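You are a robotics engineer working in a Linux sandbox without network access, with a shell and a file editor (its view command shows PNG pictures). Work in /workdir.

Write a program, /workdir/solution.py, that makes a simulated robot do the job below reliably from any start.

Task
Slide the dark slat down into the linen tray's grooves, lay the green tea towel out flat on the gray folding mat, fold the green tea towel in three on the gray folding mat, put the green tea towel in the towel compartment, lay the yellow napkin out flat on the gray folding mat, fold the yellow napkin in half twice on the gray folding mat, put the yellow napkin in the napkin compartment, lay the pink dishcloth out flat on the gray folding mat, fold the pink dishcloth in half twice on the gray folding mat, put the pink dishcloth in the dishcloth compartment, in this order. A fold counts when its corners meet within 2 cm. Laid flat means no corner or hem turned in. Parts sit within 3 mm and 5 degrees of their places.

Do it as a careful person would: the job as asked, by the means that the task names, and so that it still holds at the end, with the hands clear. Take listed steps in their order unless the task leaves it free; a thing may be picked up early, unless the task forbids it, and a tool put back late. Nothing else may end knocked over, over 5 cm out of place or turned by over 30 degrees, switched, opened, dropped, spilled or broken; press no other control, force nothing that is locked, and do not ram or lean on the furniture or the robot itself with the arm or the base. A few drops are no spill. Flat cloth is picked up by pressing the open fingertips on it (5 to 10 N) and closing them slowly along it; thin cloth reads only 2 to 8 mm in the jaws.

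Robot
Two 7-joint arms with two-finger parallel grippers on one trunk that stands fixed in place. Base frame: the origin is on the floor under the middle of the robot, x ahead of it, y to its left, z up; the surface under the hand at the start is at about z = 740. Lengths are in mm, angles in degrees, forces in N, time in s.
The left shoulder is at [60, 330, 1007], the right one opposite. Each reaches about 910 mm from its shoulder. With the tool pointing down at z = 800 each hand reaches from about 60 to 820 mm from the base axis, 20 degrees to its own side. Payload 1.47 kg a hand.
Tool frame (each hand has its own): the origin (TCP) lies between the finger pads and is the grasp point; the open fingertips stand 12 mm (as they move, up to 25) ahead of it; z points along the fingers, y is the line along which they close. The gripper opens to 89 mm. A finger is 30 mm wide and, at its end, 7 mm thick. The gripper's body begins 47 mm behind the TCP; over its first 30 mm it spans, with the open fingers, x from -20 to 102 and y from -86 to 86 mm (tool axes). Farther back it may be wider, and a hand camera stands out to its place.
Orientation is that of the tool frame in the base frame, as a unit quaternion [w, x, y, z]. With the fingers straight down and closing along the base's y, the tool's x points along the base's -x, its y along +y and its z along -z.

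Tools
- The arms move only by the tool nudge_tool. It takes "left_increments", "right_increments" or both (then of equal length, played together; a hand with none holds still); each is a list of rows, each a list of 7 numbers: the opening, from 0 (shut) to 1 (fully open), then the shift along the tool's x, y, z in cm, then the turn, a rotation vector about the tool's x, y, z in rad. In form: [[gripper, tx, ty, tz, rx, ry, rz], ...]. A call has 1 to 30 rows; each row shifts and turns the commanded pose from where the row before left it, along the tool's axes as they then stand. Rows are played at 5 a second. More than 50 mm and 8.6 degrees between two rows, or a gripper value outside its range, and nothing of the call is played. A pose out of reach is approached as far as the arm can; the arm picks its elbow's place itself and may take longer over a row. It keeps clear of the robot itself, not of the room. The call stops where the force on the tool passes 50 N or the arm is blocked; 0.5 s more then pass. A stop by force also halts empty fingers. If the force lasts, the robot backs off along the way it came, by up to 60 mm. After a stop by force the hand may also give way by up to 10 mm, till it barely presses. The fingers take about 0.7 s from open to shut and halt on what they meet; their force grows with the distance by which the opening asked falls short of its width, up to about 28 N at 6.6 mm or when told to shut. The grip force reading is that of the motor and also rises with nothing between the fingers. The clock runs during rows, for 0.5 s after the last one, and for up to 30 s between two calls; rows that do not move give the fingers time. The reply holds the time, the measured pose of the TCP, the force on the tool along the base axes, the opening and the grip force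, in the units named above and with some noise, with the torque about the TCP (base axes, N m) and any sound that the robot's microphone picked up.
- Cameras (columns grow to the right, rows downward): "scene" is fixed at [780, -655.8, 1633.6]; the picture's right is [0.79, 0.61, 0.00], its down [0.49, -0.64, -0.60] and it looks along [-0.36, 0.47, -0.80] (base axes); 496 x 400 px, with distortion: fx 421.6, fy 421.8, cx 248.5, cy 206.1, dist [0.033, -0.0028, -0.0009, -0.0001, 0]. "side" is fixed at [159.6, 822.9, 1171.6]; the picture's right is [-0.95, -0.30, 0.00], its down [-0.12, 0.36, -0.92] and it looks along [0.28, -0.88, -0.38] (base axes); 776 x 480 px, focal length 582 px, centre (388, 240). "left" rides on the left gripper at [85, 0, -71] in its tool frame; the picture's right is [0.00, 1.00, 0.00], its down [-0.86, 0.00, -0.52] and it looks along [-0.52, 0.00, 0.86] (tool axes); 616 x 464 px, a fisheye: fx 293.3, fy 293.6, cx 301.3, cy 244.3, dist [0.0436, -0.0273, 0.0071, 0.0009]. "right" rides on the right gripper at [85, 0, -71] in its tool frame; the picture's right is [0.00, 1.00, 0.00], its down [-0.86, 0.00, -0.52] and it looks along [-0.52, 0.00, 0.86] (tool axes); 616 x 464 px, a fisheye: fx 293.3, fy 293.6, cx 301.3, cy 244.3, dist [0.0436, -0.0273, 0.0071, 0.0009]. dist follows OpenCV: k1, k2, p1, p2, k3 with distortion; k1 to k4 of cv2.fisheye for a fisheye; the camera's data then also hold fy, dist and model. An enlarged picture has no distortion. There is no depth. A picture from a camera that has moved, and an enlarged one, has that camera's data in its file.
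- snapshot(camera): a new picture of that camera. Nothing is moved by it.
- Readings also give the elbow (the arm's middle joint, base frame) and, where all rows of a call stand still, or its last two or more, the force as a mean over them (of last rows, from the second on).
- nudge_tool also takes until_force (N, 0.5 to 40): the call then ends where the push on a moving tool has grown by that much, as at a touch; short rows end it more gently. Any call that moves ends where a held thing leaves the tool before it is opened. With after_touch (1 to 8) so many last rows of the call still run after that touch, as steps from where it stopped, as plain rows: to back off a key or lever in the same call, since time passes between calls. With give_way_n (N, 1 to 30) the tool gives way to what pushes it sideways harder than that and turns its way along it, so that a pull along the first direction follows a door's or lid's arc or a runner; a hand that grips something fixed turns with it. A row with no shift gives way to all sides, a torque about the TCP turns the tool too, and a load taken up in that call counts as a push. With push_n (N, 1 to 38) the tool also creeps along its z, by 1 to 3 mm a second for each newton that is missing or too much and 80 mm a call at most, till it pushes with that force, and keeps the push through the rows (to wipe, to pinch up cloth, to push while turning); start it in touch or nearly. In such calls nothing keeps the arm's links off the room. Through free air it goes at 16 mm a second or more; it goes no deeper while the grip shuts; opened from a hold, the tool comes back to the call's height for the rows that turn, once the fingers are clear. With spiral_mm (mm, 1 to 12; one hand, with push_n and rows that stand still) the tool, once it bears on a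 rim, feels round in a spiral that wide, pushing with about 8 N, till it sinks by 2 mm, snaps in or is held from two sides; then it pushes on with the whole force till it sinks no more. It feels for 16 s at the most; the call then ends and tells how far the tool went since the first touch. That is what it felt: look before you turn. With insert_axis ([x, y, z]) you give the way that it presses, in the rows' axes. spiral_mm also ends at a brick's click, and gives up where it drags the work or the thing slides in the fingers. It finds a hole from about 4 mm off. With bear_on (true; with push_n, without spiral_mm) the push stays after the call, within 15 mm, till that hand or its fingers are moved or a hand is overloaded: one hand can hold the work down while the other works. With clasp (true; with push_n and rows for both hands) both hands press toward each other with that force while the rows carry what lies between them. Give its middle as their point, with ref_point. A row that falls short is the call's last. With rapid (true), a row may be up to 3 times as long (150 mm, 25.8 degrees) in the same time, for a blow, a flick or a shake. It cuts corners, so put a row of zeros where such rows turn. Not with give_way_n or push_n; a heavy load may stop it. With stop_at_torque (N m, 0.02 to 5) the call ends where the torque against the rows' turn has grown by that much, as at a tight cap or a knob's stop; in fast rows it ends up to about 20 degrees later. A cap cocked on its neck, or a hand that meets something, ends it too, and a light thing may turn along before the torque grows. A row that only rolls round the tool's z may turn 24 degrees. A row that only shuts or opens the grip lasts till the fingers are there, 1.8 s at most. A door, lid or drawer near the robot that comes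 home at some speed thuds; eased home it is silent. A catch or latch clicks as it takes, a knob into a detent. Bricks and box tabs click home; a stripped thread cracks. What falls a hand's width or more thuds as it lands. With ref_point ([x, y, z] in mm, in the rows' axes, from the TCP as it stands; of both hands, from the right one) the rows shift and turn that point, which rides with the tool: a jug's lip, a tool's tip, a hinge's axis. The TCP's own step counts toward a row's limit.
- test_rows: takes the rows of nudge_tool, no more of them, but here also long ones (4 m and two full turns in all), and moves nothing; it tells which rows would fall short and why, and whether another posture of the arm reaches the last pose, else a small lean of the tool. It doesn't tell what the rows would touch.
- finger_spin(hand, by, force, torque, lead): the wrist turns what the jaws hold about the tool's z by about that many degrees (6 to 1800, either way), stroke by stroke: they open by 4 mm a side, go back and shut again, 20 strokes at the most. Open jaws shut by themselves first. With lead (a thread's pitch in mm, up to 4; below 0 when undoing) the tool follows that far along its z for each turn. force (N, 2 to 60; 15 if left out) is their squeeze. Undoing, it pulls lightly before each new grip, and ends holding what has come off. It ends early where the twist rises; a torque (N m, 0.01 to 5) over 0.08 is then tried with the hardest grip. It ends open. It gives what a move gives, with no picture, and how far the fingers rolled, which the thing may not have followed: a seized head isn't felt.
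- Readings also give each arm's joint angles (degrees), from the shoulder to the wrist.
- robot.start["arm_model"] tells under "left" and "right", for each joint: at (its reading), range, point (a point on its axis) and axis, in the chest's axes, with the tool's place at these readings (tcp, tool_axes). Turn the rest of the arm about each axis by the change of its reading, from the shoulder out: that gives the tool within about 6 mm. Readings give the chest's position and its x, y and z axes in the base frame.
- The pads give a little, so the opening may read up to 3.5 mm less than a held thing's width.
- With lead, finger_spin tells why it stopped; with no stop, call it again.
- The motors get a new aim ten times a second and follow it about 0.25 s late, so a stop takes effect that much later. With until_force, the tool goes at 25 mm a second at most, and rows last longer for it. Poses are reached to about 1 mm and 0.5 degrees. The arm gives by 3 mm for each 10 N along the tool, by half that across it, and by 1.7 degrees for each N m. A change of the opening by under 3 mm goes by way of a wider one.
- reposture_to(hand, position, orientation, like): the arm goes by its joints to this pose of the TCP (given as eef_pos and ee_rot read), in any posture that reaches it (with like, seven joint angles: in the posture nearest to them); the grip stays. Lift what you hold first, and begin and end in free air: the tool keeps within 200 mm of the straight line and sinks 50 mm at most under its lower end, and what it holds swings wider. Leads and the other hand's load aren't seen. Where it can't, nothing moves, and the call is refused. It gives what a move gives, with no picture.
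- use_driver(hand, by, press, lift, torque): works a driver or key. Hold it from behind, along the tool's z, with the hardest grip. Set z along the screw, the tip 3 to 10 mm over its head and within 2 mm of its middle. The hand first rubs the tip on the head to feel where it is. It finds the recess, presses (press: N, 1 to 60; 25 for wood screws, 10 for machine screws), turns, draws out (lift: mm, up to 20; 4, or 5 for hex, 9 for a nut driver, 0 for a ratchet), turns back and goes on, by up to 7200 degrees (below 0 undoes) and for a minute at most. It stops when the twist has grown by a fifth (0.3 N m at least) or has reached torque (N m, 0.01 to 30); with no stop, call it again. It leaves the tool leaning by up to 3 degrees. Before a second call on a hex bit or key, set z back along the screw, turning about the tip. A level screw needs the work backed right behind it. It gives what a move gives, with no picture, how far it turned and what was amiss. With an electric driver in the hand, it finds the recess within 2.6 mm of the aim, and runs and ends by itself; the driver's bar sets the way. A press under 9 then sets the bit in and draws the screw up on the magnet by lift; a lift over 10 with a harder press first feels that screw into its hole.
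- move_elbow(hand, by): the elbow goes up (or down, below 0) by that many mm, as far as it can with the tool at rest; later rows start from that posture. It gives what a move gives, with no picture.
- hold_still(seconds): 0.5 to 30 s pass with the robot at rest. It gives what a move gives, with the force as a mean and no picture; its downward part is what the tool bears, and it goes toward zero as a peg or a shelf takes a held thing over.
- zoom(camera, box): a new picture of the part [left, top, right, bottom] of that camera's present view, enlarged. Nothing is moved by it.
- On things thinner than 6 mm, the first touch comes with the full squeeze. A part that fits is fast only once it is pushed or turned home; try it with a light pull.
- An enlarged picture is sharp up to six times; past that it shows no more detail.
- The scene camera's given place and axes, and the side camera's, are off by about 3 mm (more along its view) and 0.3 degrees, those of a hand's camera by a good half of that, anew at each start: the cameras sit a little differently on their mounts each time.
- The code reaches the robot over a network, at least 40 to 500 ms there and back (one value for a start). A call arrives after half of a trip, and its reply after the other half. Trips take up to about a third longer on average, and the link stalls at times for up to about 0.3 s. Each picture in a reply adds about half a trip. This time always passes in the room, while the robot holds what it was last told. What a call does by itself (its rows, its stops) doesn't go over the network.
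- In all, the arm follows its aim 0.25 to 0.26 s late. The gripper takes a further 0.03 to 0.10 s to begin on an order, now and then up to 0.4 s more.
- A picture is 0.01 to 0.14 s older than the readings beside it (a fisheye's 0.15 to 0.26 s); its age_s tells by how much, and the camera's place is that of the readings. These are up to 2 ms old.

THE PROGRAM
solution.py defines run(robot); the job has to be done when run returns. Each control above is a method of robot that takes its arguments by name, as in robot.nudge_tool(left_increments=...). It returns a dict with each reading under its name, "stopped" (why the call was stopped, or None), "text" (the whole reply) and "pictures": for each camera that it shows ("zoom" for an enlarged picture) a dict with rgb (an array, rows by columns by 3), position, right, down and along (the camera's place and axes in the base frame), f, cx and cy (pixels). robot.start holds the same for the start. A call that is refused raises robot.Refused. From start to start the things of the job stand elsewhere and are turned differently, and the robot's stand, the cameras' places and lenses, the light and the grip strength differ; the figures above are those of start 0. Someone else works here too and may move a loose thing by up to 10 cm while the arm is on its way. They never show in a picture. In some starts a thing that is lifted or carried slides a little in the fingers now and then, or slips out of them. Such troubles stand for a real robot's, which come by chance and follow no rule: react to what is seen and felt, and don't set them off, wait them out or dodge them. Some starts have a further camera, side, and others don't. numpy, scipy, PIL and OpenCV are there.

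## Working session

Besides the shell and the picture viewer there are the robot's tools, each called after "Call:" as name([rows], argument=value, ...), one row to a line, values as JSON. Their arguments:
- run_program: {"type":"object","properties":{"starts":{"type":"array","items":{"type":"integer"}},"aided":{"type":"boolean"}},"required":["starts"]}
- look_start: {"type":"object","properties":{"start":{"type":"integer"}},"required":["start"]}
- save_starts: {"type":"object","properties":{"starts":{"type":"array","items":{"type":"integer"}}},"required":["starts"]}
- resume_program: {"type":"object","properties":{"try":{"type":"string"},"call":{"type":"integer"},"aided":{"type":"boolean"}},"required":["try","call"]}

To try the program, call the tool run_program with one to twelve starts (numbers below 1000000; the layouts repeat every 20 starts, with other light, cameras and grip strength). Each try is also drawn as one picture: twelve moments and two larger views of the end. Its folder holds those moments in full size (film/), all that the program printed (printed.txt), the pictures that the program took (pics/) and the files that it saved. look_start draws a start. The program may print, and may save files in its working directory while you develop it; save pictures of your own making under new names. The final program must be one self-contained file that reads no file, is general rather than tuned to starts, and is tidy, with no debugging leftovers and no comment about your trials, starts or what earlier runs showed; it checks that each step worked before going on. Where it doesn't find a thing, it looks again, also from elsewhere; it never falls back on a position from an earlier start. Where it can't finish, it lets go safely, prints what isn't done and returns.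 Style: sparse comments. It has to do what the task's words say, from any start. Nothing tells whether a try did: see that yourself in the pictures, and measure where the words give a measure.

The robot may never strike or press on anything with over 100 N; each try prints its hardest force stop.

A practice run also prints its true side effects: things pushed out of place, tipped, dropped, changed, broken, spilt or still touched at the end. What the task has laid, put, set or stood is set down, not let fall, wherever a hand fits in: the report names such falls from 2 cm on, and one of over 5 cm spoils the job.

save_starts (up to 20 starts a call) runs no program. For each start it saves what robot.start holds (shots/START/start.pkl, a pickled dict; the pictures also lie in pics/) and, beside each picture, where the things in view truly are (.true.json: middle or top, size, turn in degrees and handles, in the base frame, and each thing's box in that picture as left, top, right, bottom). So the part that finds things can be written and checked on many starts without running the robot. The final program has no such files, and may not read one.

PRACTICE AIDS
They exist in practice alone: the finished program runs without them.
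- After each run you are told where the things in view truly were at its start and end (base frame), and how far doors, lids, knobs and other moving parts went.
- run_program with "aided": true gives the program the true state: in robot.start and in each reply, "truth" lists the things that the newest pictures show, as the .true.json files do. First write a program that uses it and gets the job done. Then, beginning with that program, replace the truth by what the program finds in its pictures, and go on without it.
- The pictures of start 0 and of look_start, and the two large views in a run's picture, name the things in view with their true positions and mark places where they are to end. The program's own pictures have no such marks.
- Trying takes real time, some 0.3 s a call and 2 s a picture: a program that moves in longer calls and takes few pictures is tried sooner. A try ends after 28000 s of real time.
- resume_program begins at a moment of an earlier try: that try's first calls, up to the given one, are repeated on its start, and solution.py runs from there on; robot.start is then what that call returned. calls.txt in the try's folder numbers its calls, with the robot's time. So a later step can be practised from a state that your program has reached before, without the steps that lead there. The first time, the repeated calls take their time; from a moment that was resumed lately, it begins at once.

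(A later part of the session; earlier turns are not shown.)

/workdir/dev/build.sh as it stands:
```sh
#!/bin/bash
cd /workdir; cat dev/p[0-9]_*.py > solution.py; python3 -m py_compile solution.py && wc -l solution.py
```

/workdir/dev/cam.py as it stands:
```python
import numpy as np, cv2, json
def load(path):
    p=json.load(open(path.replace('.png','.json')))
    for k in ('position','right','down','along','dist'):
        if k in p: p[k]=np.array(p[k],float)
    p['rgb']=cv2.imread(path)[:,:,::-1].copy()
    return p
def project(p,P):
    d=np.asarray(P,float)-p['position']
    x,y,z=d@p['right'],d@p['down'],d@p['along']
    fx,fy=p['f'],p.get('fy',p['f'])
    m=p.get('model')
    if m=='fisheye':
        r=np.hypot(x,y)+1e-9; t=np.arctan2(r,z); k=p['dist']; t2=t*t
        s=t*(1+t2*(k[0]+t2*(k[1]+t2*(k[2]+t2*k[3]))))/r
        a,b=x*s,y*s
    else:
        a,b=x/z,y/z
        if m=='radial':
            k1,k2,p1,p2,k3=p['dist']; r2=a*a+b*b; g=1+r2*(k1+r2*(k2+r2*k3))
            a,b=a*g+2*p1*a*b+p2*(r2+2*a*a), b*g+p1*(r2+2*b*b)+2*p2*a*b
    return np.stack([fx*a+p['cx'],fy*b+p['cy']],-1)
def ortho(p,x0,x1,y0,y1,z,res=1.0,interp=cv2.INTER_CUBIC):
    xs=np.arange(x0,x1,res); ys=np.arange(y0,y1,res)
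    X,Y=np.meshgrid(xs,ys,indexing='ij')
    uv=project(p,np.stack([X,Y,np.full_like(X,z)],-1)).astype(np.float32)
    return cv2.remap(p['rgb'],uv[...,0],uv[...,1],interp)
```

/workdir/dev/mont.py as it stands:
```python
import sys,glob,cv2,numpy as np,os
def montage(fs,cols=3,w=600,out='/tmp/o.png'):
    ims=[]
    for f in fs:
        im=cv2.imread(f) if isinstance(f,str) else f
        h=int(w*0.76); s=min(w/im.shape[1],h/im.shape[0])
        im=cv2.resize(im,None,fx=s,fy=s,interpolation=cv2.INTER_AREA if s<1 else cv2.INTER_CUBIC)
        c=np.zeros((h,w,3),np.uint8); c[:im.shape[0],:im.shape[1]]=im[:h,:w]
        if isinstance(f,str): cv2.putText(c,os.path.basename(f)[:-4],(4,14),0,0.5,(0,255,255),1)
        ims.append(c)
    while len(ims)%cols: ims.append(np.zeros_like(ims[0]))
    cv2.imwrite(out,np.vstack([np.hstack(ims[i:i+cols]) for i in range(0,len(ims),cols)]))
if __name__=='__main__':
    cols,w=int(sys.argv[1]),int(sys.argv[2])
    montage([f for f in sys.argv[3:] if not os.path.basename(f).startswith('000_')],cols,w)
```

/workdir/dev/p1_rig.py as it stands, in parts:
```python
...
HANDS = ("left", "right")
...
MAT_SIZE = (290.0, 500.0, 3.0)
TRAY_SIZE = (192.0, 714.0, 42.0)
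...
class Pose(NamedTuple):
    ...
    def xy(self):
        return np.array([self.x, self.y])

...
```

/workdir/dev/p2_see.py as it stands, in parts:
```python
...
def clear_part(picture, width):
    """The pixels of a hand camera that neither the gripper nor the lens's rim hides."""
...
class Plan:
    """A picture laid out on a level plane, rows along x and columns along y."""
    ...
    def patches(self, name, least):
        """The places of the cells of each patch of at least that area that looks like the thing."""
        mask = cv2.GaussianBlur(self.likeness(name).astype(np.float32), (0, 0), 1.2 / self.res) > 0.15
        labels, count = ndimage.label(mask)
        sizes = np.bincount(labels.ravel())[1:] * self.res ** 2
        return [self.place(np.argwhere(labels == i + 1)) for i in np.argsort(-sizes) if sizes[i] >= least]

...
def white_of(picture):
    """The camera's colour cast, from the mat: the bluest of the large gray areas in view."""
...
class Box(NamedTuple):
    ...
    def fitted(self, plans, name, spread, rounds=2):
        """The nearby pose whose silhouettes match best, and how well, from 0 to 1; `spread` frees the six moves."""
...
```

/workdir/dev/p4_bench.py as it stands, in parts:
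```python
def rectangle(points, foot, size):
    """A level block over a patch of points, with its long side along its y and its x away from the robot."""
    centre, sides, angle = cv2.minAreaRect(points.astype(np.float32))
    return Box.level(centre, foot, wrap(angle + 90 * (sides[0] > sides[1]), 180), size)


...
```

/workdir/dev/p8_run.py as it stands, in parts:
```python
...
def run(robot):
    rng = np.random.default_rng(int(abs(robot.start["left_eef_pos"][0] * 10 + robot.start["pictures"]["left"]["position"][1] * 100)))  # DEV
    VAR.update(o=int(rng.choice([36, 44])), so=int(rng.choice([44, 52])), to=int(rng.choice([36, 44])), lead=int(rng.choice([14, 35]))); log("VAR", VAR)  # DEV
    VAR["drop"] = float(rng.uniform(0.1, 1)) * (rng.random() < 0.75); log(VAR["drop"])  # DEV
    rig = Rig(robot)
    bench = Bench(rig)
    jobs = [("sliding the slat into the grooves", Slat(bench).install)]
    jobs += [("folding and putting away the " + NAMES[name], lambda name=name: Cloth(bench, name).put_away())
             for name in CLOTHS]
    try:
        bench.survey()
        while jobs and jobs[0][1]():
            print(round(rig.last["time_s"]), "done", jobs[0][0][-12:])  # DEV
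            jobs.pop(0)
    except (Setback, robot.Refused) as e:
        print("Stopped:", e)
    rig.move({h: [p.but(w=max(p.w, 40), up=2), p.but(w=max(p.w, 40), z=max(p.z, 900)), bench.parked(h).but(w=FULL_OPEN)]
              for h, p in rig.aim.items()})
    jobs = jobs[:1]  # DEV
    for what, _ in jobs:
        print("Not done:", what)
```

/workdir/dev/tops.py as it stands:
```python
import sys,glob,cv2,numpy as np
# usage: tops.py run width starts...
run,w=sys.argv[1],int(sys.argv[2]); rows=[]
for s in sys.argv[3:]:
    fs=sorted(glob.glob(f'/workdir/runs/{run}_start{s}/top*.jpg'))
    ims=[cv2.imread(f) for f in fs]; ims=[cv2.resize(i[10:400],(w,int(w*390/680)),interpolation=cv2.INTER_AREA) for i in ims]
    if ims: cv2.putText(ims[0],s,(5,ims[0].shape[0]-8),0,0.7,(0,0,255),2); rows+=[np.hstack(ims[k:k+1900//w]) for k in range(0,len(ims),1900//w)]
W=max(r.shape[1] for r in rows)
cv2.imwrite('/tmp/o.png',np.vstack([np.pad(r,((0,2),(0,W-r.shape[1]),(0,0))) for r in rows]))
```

```bash
cd /workdir; cat > /tmp/a.py <<'EOF'
exec(open('/workdir/dev/lib.py').read())
for d in sorted(glob.glob('runs/01[34]_start*')):
    P=[load(sorted(f for f in glob.glob(f'{d}/pics/*_{h}.png') if '000_' not in f)[0]) for h in HANDS]
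    plans=[Plan((p,clear_part(p,89),white_of(p)),(550,-50),(620,1200),762,2.0) for p in P]; o=[]
    for name,size in(('tray',TRAY_SIZE),('mat',MAT_SIZE)):
        pts=np.vstack([q for pl in plans for q in pl.patches(name,.15*size[0]*size[1])[:1]])
        b,m=rectangle(pts,740,size).fitted(plans,name,(8,8,0,0,0,2),3); o+=[b.xy.round(),round(float(m),2)]
    print(d[-2:],*o,end=' | ')
EOF
python3 /tmp/a.py; sed -i 's/^SAVED, VAR, DEV_LIMIT = .*/SAVED, VAR, DEV_LIMIT = [], {}, 640  # DEV/; s/(rng.random() < 0.75)/(rng.random() < 0.0)/' dev/p8_run.py; dev/build.sh
```

```text
20 [ 653. -130.] 0.97 [401. -68.] 0.97 | 21 [ 652. -134.] 0.97 [401. -70.] 0.95 | 22 [ 653. -132.] 0.97 [402. -71.] 0.96 | 23 [ 652. -130.] 0.97 [400. -68.] 0.96 | 24 [ 653. -132.] 0.95 [402. -70.] 0.96 | 25 [ 653. -128.] 0.97 [402. -68.] 0.96 | 26 [ 652. -132.] 0.97 [400. -70.] 0.97 | 27 [ 653. -128.] 0.98 [401. -68.] 0.97 | 28 [ 651. -128.] 0.96 [400. -66.] 0.97 | 29 [ 653. -128.] 0.97 [400. -68.] 0.97 | 22 [ 653. -132.] 0.97 [402. -71.] 0.96 | 23 [ 652. -130.] 0.97 [400. -68.] 0.96 | 26 [ 651. -132.] 0.96 [400. -70.] 0.96 | 29 [ 653. -128.] 0.98 [400. -68.] 0.97 | 30 [ 651. -132.] 0.98 [399. -70.] 0.97 | 31 [ 654. -128.] 0.97 [402. -68.] 0.97 | 32 [ 651. -130.] 0.97 [400. -69.] 0.96 | 33 [ 652. -130.] 0.96 [402. -68.] 0.96 | 1642 solution.py
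```

Call:
run_program(starts=[30,34,35,36,37,38,39,40,41,42])

```text
start 30: the program ran to its end; ended at 666 s after 323 calls; force stops 2, the hardest at 50 N; side effects: none; picture: runs/016_start30/film.png
truly, at the start (base frame, mm): dark slat middle [485.0, -435.0, 773.0], turned -1.0 degrees; green tea towel middle [374.0, -418.0, 758.0]; gray folding mat top [401.0, -70.0, 743.0], turned -90.0 degrees; towel compartment top [652.0, -314.0, 746.0], turned -90.0 degrees; yellow napkin middle [387.0, 293.0, 759.0]; napkin compartment top [652.0, -53.0, 746.0], turned -90.0 degrees; pink dishcloth middle [540.0, 346.0, 756.0]; dishcloth compartment top [652.0, 131.0, 746.0], turned -90.0 degrees; linen tray middle [652.0, -130.0, 761.0], turned -90.0 degrees; slat stand middle [485.0, -435.0, 751.0], turned -1.0 degrees
truly, at the end (base frame, mm): dark slat middle [653.0, 39.0, 771.0], turned 90.0 degrees; green tea towel middle [465.0, -48.0, 748.0]; gray folding mat top [401.0, -70.0, 743.0], turned -90.0 degrees; towel compartment top [654.0, -314.0, 746.0], turned -90.0 degrees; yellow napkin middle [387.0, 293.0, 759.0]; napkin compartment top [653.0, -53.0, 746.0], turned -90.0 degrees; pink dishcloth middle [540.0, 346.0, 756.0]; dishcloth compartment top [653.0, 131.0, 746.0], turned -90.0 degrees; slat stand middle [484.0, -435.0, 751.0], turned -1.0 degrees; linen tray middle [653.0, -130.0, 761.0], turned -90.0 degrees
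46 done  the grooves
490 green stopped in row 1 (left hand): the force on the tool passed its limit a
543 green stopped in row 2 (left hand): the force on the tool passed its limit a
Not done: folding and putting away the green tea towel

start 34: the program ran to its end; ended at 648 s after 303 calls; force stops 3, the hardest at 50 N; side effects: none; picture: runs/016_start34/film.png
truly, at the start (base frame, mm): dark slat middle [489.0, -424.0, 773.0], turned 16.0 degrees; green tea towel middle [374.0, -418.0, 758.0]; gray folding mat top [401.0, -70.0, 743.0], turned -90.0 degrees; towel compartment top [652.0, -314.0, 746.0], turned -90.0 degrees; yellow napkin middle [387.0, 293.0, 759.0]; napkin compartment top [652.0, -53.0, 746.0], turned -90.0 degrees; pink dishcloth middle [540.0, 346.0, 756.0]; dishcloth compartment top [652.0, 131.0, 746.0], turned -90.0 degrees; linen tray middle [652.0, -130.0, 761.0], turned -90.0 degrees; slat stand middle [489.0, -424.0, 751.0], turned 16.0 degrees
truly, at the end (base frame, mm): dark slat middle [658.0, 39.0, 771.0], turned 89.0 degrees; green tea towel middle [364.0, -37.0, 745.0]; gray folding mat top [401.0, -70.0, 743.0], turned -90.0 degrees; towel compartment top [656.0, -314.0, 746.0], turned -90.0 degrees; yellow napkin middle [387.0, 293.0, 759.0]; napkin compartment top [658.0, -53.0, 746.0], turned -90.0 degrees; pink dishcloth middle [540.0, 346.0, 756.0]; dishcloth compartment top [659.0, 131.0, 746.0], turned -90.0 degrees; slat stand middle [490.0, -424.0, 751.0], turned 16.0 degrees; linen tray middle [657.0, -130.0, 761.0], turned -90.0 degrees
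52 done  the grooves
253 green stopped in row 3 (left hand): the force on the tool passed its limit a
262 green stopped in row 3 (left hand): the force on the tool passed its limit a
312 green stopped in row 3 (right hand): the force on the tool passed its limit 
Not done: folding and putting away the green tea towel

start 35: the program ran to its end; ended at 646 s after 319 calls; force stops 0; side effects: none; picture: runs/016_start35/film.png
truly, at the start (base frame, mm): dark slat middle [489.0, -475.0, 773.0], turned 33.0 degrees; green tea towel middle [374.0, -418.0, 758.0]; gray folding mat top [401.0, -70.0, 743.0], turned -90.0 degrees; towel compartment top [652.0, -314.0, 746.0], turned -90.0 degrees; yellow napkin middle [387.0, 293.0, 759.0]; napkin compartment top [652.0, -53.0, 746.0], turned -90.0 degrees; pink dishcloth middle [540.0, 346.0, 756.0]; dishcloth compartment top [652.0, 131.0, 746.0], turned -90.0 degrees; linen tray middle [652.0, -130.0, 761.0], turned -90.0 degrees; slat stand middle [489.0, -475.0, 751.0], turned 33.0 degrees
truly, at the end (base frame, mm): dark slat middle [656.0, 40.0, 771.0], turned 90.0 degrees; green tea towel middle [376.0, -56.0, 746.0]; gray folding mat top [401.0, -70.0, 743.0], turned -90.0 degrees; towel compartment top [654.0, -313.0, 746.0], turned -90.0 degrees; yellow napkin middle [387.0, 293.0, 759.0]; napkin compartment top [655.0, -52.0, 746.0], turned -90.0 degrees; pink dishcloth middle [540.0, 346.0, 756.0]; dishcloth compartment top [655.0, 132.0, 746.0], turned -90.0 degrees; slat stand middle [489.0, -475.0, 751.0], turned 33.0 degrees; linen tray middle [655.0, -129.0, 761.0], turned -90.0 degrees
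55 done  the grooves
161 green the cloth slipped out
Not done: folding and putting away the green tea towel

start 36: the program ran to its end; ended at 659 s after 352 calls; force stops 0; side effects: none; picture: runs/016_start36/film.png
truly, at the start (base frame, mm): dark slat middle [489.0, -473.0, 773.0], turned -27.0 degrees; green tea towel middle [374.0, -418.0, 758.0]; gray folding mat top [401.0, -70.0, 743.0], turned -90.0 degrees; towel compartment top [652.0, -314.0, 746.0], turned -90.0 degrees; yellow napkin middle [387.0, 293.0, 759.0]; napkin compartment top [652.0, -53.0, 746.0], turned -90.0 degrees; pink dishcloth middle [540.0, 346.0, 756.0]; dishcloth compartment top [652.0, 131.0, 746.0], turned -90.0 degrees; linen tray middle [652.0, -130.0, 761.0], turned -90.0 degrees; slat stand middle [489.0, -473.0, 751.0], turned -27.0 degrees
truly, at the end (base frame, mm): dark slat middle [656.0, 39.0, 771.0], turned -90.0 degrees; green tea towel middle [366.0, -43.0, 746.0]; gray folding mat top [401.0, -70.0, 743.0], turned -90.0 degrees; towel compartment top [655.0, -314.0, 746.0], turned -90.0 degrees; yellow napkin middle [387.0, 293.0, 759.0]; napkin compartment top [655.0, -53.0, 746.0], turned -90.0 degrees; pink dishcloth middle [540.0, 346.0, 756.0]; dishcloth compartment top [655.0, 131.0, 746.0], turned -90.0 degrees; slat stand middle [489.0, -474.0, 751.0], turned -27.0 degrees; linen tray middle [655.0, -130.0, 761.0], turned -90.0 degrees
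79 done  the grooves
Not done: folding and putting away the green tea towel

start 37: the program ran to its end; ended at 650 s after 313 calls; force stops 0; side effects: none; picture: runs/016_start37/film.png
truly, at the start (base frame, mm): dark slat middle [499.0, -447.0, 773.0], turned 1.0 degrees; green tea towel middle [374.0, -418.0, 758.0]; gray folding mat top [401.0, -70.0, 743.0], turned -90.0 degrees; towel compartment top [652.0, -314.0, 746.0], turned -90.0 degrees; yellow napkin middle [387.0, 293.0, 759.0]; napkin compartment top [652.0, -53.0, 746.0], turned -90.0 degrees; pink dishcloth middle [540.0, 346.0, 756.0]; dishcloth compartment top [652.0, 131.0, 746.0], turned -90.0 degrees; linen tray middle [652.0, -130.0, 761.0], turned -90.0 degrees; slat stand middle [499.0, -447.0, 751.0], turned 1.0 degrees
truly, at the end (base frame, mm): dark slat middle [656.0, 40.0, 771.0], turned 90.0 degrees; green tea towel middle [379.0, -44.0, 745.0]; gray folding mat top [401.0, -70.0, 743.0], turned -90.0 degrees; towel compartment top [656.0, -314.0, 746.0], turned -90.0 degrees; yellow napkin middle [387.0, 293.0, 759.0]; napkin compartment top [656.0, -53.0, 746.0], turned -90.0 degrees; pink dishcloth middle [540.0, 346.0, 756.0]; dishcloth compartment top [656.0, 131.0, 746.0], turned -90.0 degrees; slat stand middle [501.0, -447.0, 751.0], turned 1.0 degrees; linen tray middle [656.0, -130.0, 761.0], turned -90.0 degrees
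47 done  the grooves
Not done: folding and putting away the green tea towel

start 38: the program ran to its end; ended at 650 s after 322 calls; force stops 0; side effects: none; picture: runs/016_start38/film.png
truly, at the start (base frame, mm): dark slat middle [465.0, -496.0, 773.0], turned 4.0 degrees; green tea towel middle [374.0, -418.0, 758.0]; gray folding mat top [401.0, -70.0, 743.0], turned -90.0 degrees; towel compartment top [652.0, -314.0, 746.0], turned -90.0 degrees; yellow napkin middle [387.0, 293.0, 759.0]; napkin compartment top [652.0, -53.0, 746.0], turned -90.0 degrees; pink dishcloth middle [540.0, 346.0, 756.0]; dishcloth compartment top [652.0, 131.0, 746.0], turned -90.0 degrees; linen tray middle [652.0, -130.0, 761.0], turned -90.0 degrees; slat stand middle [465.0, -496.0, 751.0], turned 4.0 degrees
truly, at the end (base frame, mm): dark slat middle [656.0, 39.0, 771.0], turned 90.0 degrees; green tea towel middle [396.0, -43.0, 745.0]; gray folding mat top [401.0, -70.0, 743.0], turned -90.0 degrees; towel compartment top [656.0, -314.0, 746.0], turned -90.0 degrees; yellow napkin middle [387.0, 293.0, 759.0]; napkin compartment top [656.0, -53.0, 746.0], turned -90.0 degrees; pink dishcloth middle [540.0, 346.0, 756.0]; dishcloth compartment top [657.0, 131.0, 746.0], turned -90.0 degrees; slat stand middle [469.0, -496.0, 751.0], turned 5.0 degrees; linen tray middle [656.0, -130.0, 761.0], turned -90.0 degrees
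48 done  the grooves
375 green stopped in row 10 (right hand): the held thing left the tool; the comm
Not done: folding and putting away the green tea towel

start 39: the program ran to its end; ended at 652 s after 330 calls; force stops 0; side effects: none; picture: runs/016_start39/film.png
truly, at the start (base frame, mm): dark slat middle [493.0, -455.0, 773.0], turned 24.0 degrees; green tea towel middle [374.0, -418.0, 758.0]; gray folding mat top [401.0, -70.0, 743.0], turned -90.0 degrees; towel compartment top [652.0, -314.0, 746.0], turned -90.0 degrees; yellow napkin middle [387.0, 293.0, 759.0]; napkin compartment top [652.0, -53.0, 746.0], turned -90.0 degrees; pink dishcloth middle [540.0, 346.0, 756.0]; dishcloth compartment top [652.0, 131.0, 746.0], turned -90.0 degrees; linen tray middle [652.0, -130.0, 761.0], turned -90.0 degrees; slat stand middle [493.0, -455.0, 751.0], turned 24.0 degrees
truly, at the end (base frame, mm): dark slat middle [654.0, 39.0, 771.0], turned 90.0 degrees; green tea towel middle [315.0, -35.0, 747.0]; gray folding mat top [401.0, -70.0, 743.0], turned -90.0 degrees; towel compartment top [655.0, -314.0, 746.0], turned -90.0 degrees; yellow napkin middle [387.0, 293.0, 759.0]; napkin compartment top [654.0, -53.0, 746.0], turned -90.0 degrees; pink dishcloth middle [540.0, 346.0, 756.0]; dishcloth compartment top [654.0, 131.0, 746.0], turned -90.0 degrees; slat stand middle [493.0, -454.0, 751.0], turned 25.0 degrees; linen tray middle [654.0, -130.0, 761.0], turned -90.0 degrees
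46 done  the grooves
138 green the fingers closed on nothing
279 green stopped in row 4 (left hand): the held thing left the tool; the comman
Not done: folding and putting away the green tea towel

start 40: the program ran to its end; ended at 659 s after 302 calls; force stops 0; side effects: none; picture: runs/016_start40/film.png
truly, at the start (base frame, mm): dark slat middle [469.0, -489.0, 773.0], turned -6.0 degrees; green tea towel middle [374.0, -418.0, 758.0]; gray folding mat top [401.0, -70.0, 743.0], turned -90.0 degrees; towel compartment top [652.0, -314.0, 746.0], turned -90.0 degrees; yellow napkin middle [387.0, 293.0, 759.0]; napkin compartment top [652.0, -53.0, 746.0], turned -90.0 degrees; pink dishcloth middle [540.0, 346.0, 756.0]; dishcloth compartment top [652.0, 131.0, 746.0], turned -90.0 degrees; linen tray middle [652.0, -130.0, 761.0], turned -90.0 degrees; slat stand middle [469.0, -489.0, 751.0], turned -6.0 degrees
truly, at the end (base frame, mm): dark slat middle [659.0, 39.0, 771.0], turned 90.0 degrees; green tea towel middle [300.0, -38.0, 752.0]; gray folding mat top [401.0, -70.0, 743.0], turned -90.0 degrees; towel compartment top [658.0, -314.0, 746.0], turned -90.0 degrees; yellow napkin middle [387.0, 293.0, 759.0]; napkin compartment top [658.0, -53.0, 746.0], turned -90.0 degrees; pink dishcloth middle [540.0, 346.0, 756.0]; dishcloth compartment top [658.0, 131.0, 746.0], turned -90.0 degrees; slat stand middle [469.0, -489.0, 751.0], turned -6.0 degrees; linen tray middle [658.0, -130.0, 761.0], turned -90.0 degrees
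48 done  the grooves
Not done: folding and putting away the green tea towel

start 41: the program ran to its end; ended at 662 s after 298 calls; force stops 0; side effects: none; picture: runs/016_start41/film.png
truly, at the start (base frame, mm): dark slat middle [500.0, -452.0, 773.0], turned 17.0 degrees; green tea towel middle [374.0, -418.0, 758.0]; gray folding mat top [401.0, -70.0, 743.0], turned -90.0 degrees; towel compartment top [652.0, -314.0, 746.0], turned -90.0 degrees; yellow napkin middle [387.0, 293.0, 759.0]; napkin compartment top [652.0, -53.0, 746.0], turned -90.0 degrees; pink dishcloth middle [540.0, 346.0, 756.0]; dishcloth compartment top [652.0, 131.0, 746.0], turned -90.0 degrees; linen tray middle [652.0, -130.0, 761.0], turned -90.0 degrees; slat stand middle [500.0, -452.0, 751.0], turned 17.0 degrees
truly, at the end (base frame, mm): dark slat middle [656.0, 40.0, 771.0], turned 90.0 degrees; green tea towel middle [485.0, 15.0, 751.0]; gray folding mat top [401.0, -70.0, 743.0], turned -90.0 degrees; towel compartment top [654.0, -313.0, 746.0], turned -90.0 degrees; yellow napkin middle [387.0, 293.0, 758.0]; napkin compartment top [655.0, -52.0, 746.0], turned -90.0 degrees; pink dishcloth middle [540.0, 346.0, 756.0]; dishcloth compartment top [656.0, 132.0, 746.0], turned -90.0 degrees; slat stand middle [501.0, -452.0, 751.0], turned 16.0 degrees; linen tray middle [655.0, -129.0, 761.0], turned -90.0 degrees
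50 done  the grooves
598 green stopped in row 3 (right hand): the held thing left the tool; the comma
Not done: folding and putting away the green tea towel

start 42: the program ran to its end; ended at 659 s after 318 calls; force stops 0; side effects: none; picture: runs/016_start42/film.png
truly, at the start (base frame, mm): dark slat middle [499.0, -445.0, 773.0], turned -2.0 degrees; green tea towel middle [374.0, -418.0, 758.0]; gray folding mat top [401.0, -70.0, 743.0], turned -90.0 degrees; towel compartment top [652.0, -314.0, 746.0], turned -90.0 degrees; yellow napkin middle [387.0, 293.0, 759.0]; napkin compartment top [652.0, -53.0, 746.0], turned -90.0 degrees; pink dishcloth middle [540.0, 346.0, 756.0]; dishcloth compartment top [652.0, 131.0, 746.0], turned -90.0 degrees; linen tray middle [652.0, -130.0, 761.0], turned -90.0 degrees; slat stand middle [499.0, -445.0, 751.0], turned -2.0 degrees
truly, at the end (base frame, mm): dark slat middle [652.0, 39.0, 771.0], turned 90.0 degrees; green tea towel middle [371.0, -34.0, 745.0]; gray folding mat top [401.0, -70.0, 743.0], turned -90.0 degrees; towel compartment top [654.0, -314.0, 746.0], turned -90.0 degrees; yellow napkin middle [387.0, 293.0, 759.0]; napkin compartment top [653.0, -53.0, 746.0], turned -90.0 degrees; pink dishcloth middle [540.0, 346.0, 756.0]; dishcloth compartment top [652.0, 131.0, 746.0], turned -90.0 degrees; slat stand middle [500.0, -445.0, 751.0], turned -3.0 degrees; linen tray middle [654.0, -130.0, 761.0], turned -90.0 degrees
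96 done  the grooves
Not done: folding and putting away the green tea towel
```

```bash
cd /workdir; for s in 37 42 36; do echo == $s; grep "LOOK\|SAVE\|STATE green [0-9]\|STRETCH" runs/016_start$s/log.txt | sed 's/LOOK green area//; s/SAVE//; s/misfit/m/; s/\.0 True//; s/STRETCH \([0-9]*\) \(.\).*/S\1\2/; s/\. / /g; s/\.\]/]/g' | tr '\n' '|' | cut -c1-1700; echo; done; python3 dev/tops.py 016 237 37 42
```

```text
== 37
 21173 [130 177 124 214] m 31.4 [ 375 -416] yaw -21| 0 drag| 40414 [403 181 362 150] m 119.8 [421 -55] yaw 20| 1 0.7 0 False|S382T| 60948 [430  37 446 241] m 74.8 [492 -69] yaw 36| 2 0.5 180 False|S304T| 47146 [333 255 417  17] m 22.0 [330 -40] yaw 0| 3 2.0 0 True|S408T| 62650 [217 261 447 199] m 39.0 [440 -18] yaw -4| 4 1.7 0 False|S406T| 60204 [238 228 437 203] m 43.0 [447 -23] yaw 2| 5 0.6 180 False|S348T| 86892 [203 413 255 366] m 27.0 [372 -39] yaw -16| 6 drag| 50934 [327 255  73 489] m 39.9 [372 -28] yaw -43| 7 drag| 46264 [137 472 104 406] m 41.1 [387 -67] yaw -21| 8 drag| 41553 [194 203 192 489] m 32.7 [394 -73] yaw 36| 9 drag| 34815 [ 88 402  98 455] m 43.8 [432 -76] yaw 37| 10 drag| 50558 [106 368 206 478] m 51.7 [384 -91] yaw -17| 11 drag| 61576 [401 173 414 203] m 99.1 [379 -81] yaw 20| 12 drag| 47881 [148 316 163 449] m 43.7 [415 -53] yaw 18| 13 drag| 46871 [101 409 172 371] m 58.1 [ 380 -109] yaw -10| 14 drag| 53554 [415 177 410  88] m 18.7 [396 -41] yaw 0| 15 1.2 0 False|S448T| 61721 [274 211 454 172] m 28.9 [443 -30] yaw -2| 16 0.8 0 False|S410T| 58501 [284 188 454 174] m 25.6 [459 -19] yaw -4| 17 0.5 90 False|S435T| 61339 [467  96 315 244] m 43.2 [324 -57] yaw 4| 18 1.1 0 False|S368T| 90119 [415 260 383 194] m 22.4 [416 -45] yaw -6| 19 pull 40| 102341 [274 393 234 411] m 15.5 [399 -44] yaw 1| 20 1.6 180 False|S361T| 98868 [410 235 417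 239] m 7.0 [379 -24] yaw 1| 21 pull 54| 106412 [414 252 415 259] m 17.1 [413 -35] yaw 1| 22 1.0 180 False|S357T| 100001 [237 417 240 411] m 12.4 [378 -28] yaw -0| 23 pull 54| 110423 [266 418 262 416] m 15.9 [412 -39] yaw -0| 24 3.6 0 True|S396T| 104105 [417 240 417 259] m 19.6 [389 -40] yaw 1| 25 pull 22| 106077 [416 246 412

== 42
 21633 [131 178 126 214] m 31.3 [ 375 -418] yaw -21| 0 drag| 39724 [442 158 359  97] m 71.5 [429 -35] yaw 2| 1 0.9 179 False|S469T| 64452 [483 213 236 239] m 39.7 [343 -44] yaw 2| 2 drag| 57221 [177 468 165 434] m 82.3 [394 -81] yaw -23| 3 drag| 39995 [470 138 420  88] m 44.2 [393 -75] yaw 5| 4 0.8 179 False|S450T| 64104 [550 727 305 260] m 250.2 [341  86] yaw 4| 5 0.5 0 False|S355T| 52525 [278  72 379 544] m 46.7 [ 458 -131] yaw 7| 6 drag| 43392 [304 149 450 213] m 33.3 [391 -91] yaw 9| 7 drag| 45630 [192 484  70 459] m 109.2 [402 -86] yaw -22| 8 1.5 0 True|S380T| 111111 [266 415 266 418] m 9.6 [398 -46] yaw -1| 9 3.1 179 True|S379T| 105591 [417 235 418 267] m 6.9 [373 -34] yaw 4| 10 pull 52| 110323 [420 261 411 268] m 6.3 [417 -54] yaw 1|STATE green 0 379| 11 crease| 40520 [150 276 144 269] m 6.8 [416  82] yaw 0|STATE green 1 396| 12 edge 36| 36635 [108 330 198 234] m 26.2 [ 665 -297] yaw -12| 13 drag| 48016 [420 161 341 161] m 88.3 [397 -37] yaw 16| 14 drag| 60614 [187 386 168 482] m 88.8 [418 -85] yaw 9| 15 drag| 45317 [491 141 424 110] m 63.4 [397 -79] yaw 1| 16 drag| 44791 [409 137 457 130] m 64.5 [389 -81] yaw 5| 17 drag| 53339 [472 210 352 134] m 69.4 [411 -39] yaw 13| 18 drag| 40460 [156 322 218 274] m 108.7 [ 402 -137] yaw -20| 19 0.5 89 False|S383T| 99841 [415 238 415 241] m 15.8 [363 -22] yaw 4| 20 pull 58| 110659 [415 268 413 265] m 11.3 [401 -30] yaw -0| 21 2.4 179 True|S381T| 108072 [257 417 260 417] m 11.2 [376 -37] yaw -1|

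== 36
 21471 [131 180 124 214] m 30.2 [ 374 -418] yaw -21| 0 drag| 44204 [309 202 423 139] m 52.2 [411 -18] yaw 9| 1 0.9 179 False|S455T| 66933 [270 213 219 478] m 35.8 [335 -47] yaw 26| 2 drag| 52007 [220 482 101 416] m 135.6 [387 -50] yaw -22| 3 1.1 0 False|S347T| 72924 [233 369 303 220] m 13.0 [391 -94] yaw 5| 4 drag| 46835 [188 443 106 368] m 61.5 [372 -40] yaw -39| 5 1.0 0 False|S441T| 65087 [ 96 229 481 370] m 42.7 [434 -87] yaw 9| 6 drag| 41438 [154 419 129 348] m 41.5 [394 -72] yaw 43| 7 0.5 0 False|S434T| 61688 [274 198 488 193] m 27.8 [455 -51] yaw 2| 8 0.6 179 False|S370T| 94402 [403 232 419 223] m 27.2 [359 -39] yaw 3| 9 pull 67| 107129 [256 419 262 404] m 19.7 [406 -42] yaw -4| 10 1.3 0 False|S357T| 105105 [256 422 242 415] m 12.9 [390 -33] yaw -3| 11 2.1 179 True|S368T| 109063 [266 422 258 416] m 20.7 [377 -36] yaw -1| 12 pull 44| 111884 [266 420 269 418] m 15.0 [412 -45] yaw -1| 13 1.7 179 False|S346T| 100846 [412 244 424 239] m 18.8 [379 -50] yaw -0| 14 pull 53| 109623 [262 423 265 413] m 27.5 [415 -62] yaw -3| 15 0.9 0 True|S373T| 105034 [420 224 422 279] m 29.7 [403 -45] yaw 2| 16 pull 29| 106069 [246 418 272 408] m 27.0 [377 -61] yaw -2| 17 1.4 179 True|S365T| 102447 [248 422 242 408] m 25.1 [387 -49] yaw -4| 18 pull 35| 111030 [267 418 268 412] m 20.9 [400 -60] yaw -2| 19 1.0 0 False|S352T| 103880 [246 421 246 418] m 12.7 [393 -34] yaw -1| 20 pull 30| 107935 [254 422 270 402] m 18.4 [363 -47] yaw -4| 21 1.9 179 True|S367T| 103779 [237 423 259 409] m 19.2 [380 -46] yaw -4| 22 pull 39| 103746 [414 277 395 236] m 19.3 [411 -35] yaw 0| 23 1.7 179 False|S351T| 102448 [419 243 421 242] m 19.5 [377 -55] yaw -1| 24 pull 53| 98071 [406 273 387 227] m 23.6 [416 -35] y
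```

View /tmp/o.png

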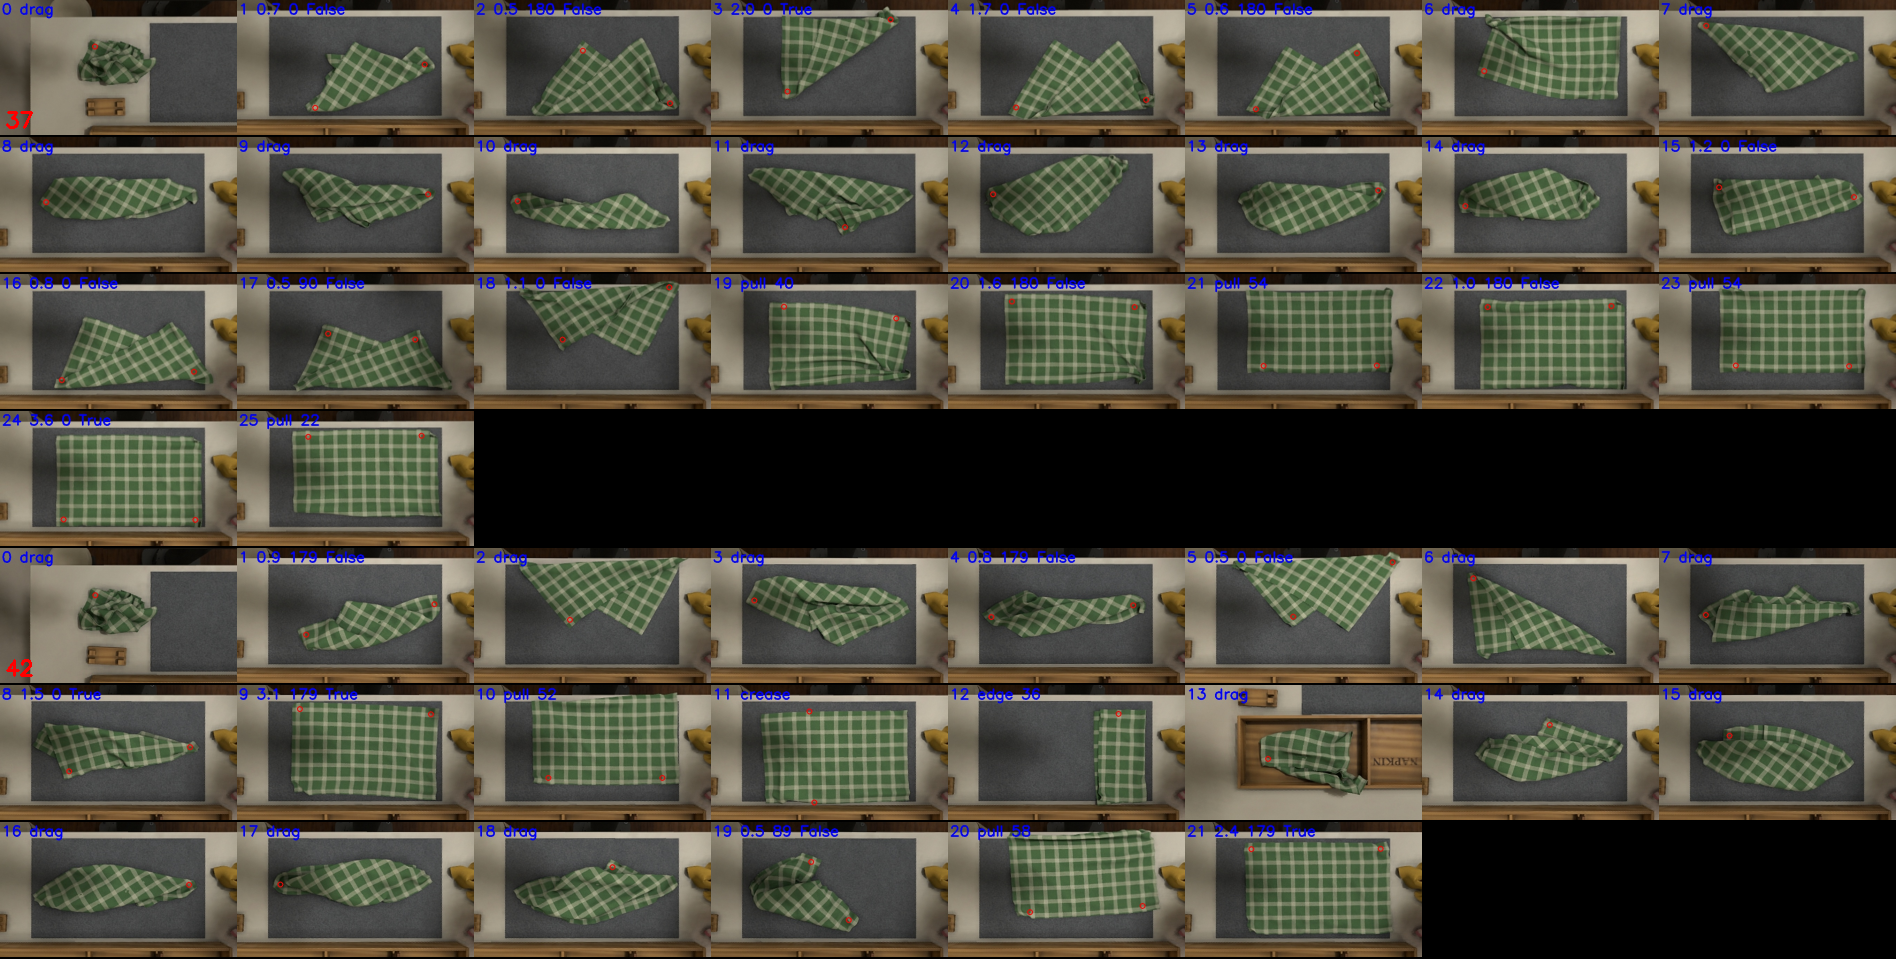

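```bash
cd /workdir; python3 dev/tops.py 016 190 30 34 35 38
```

```text
(no output)
```

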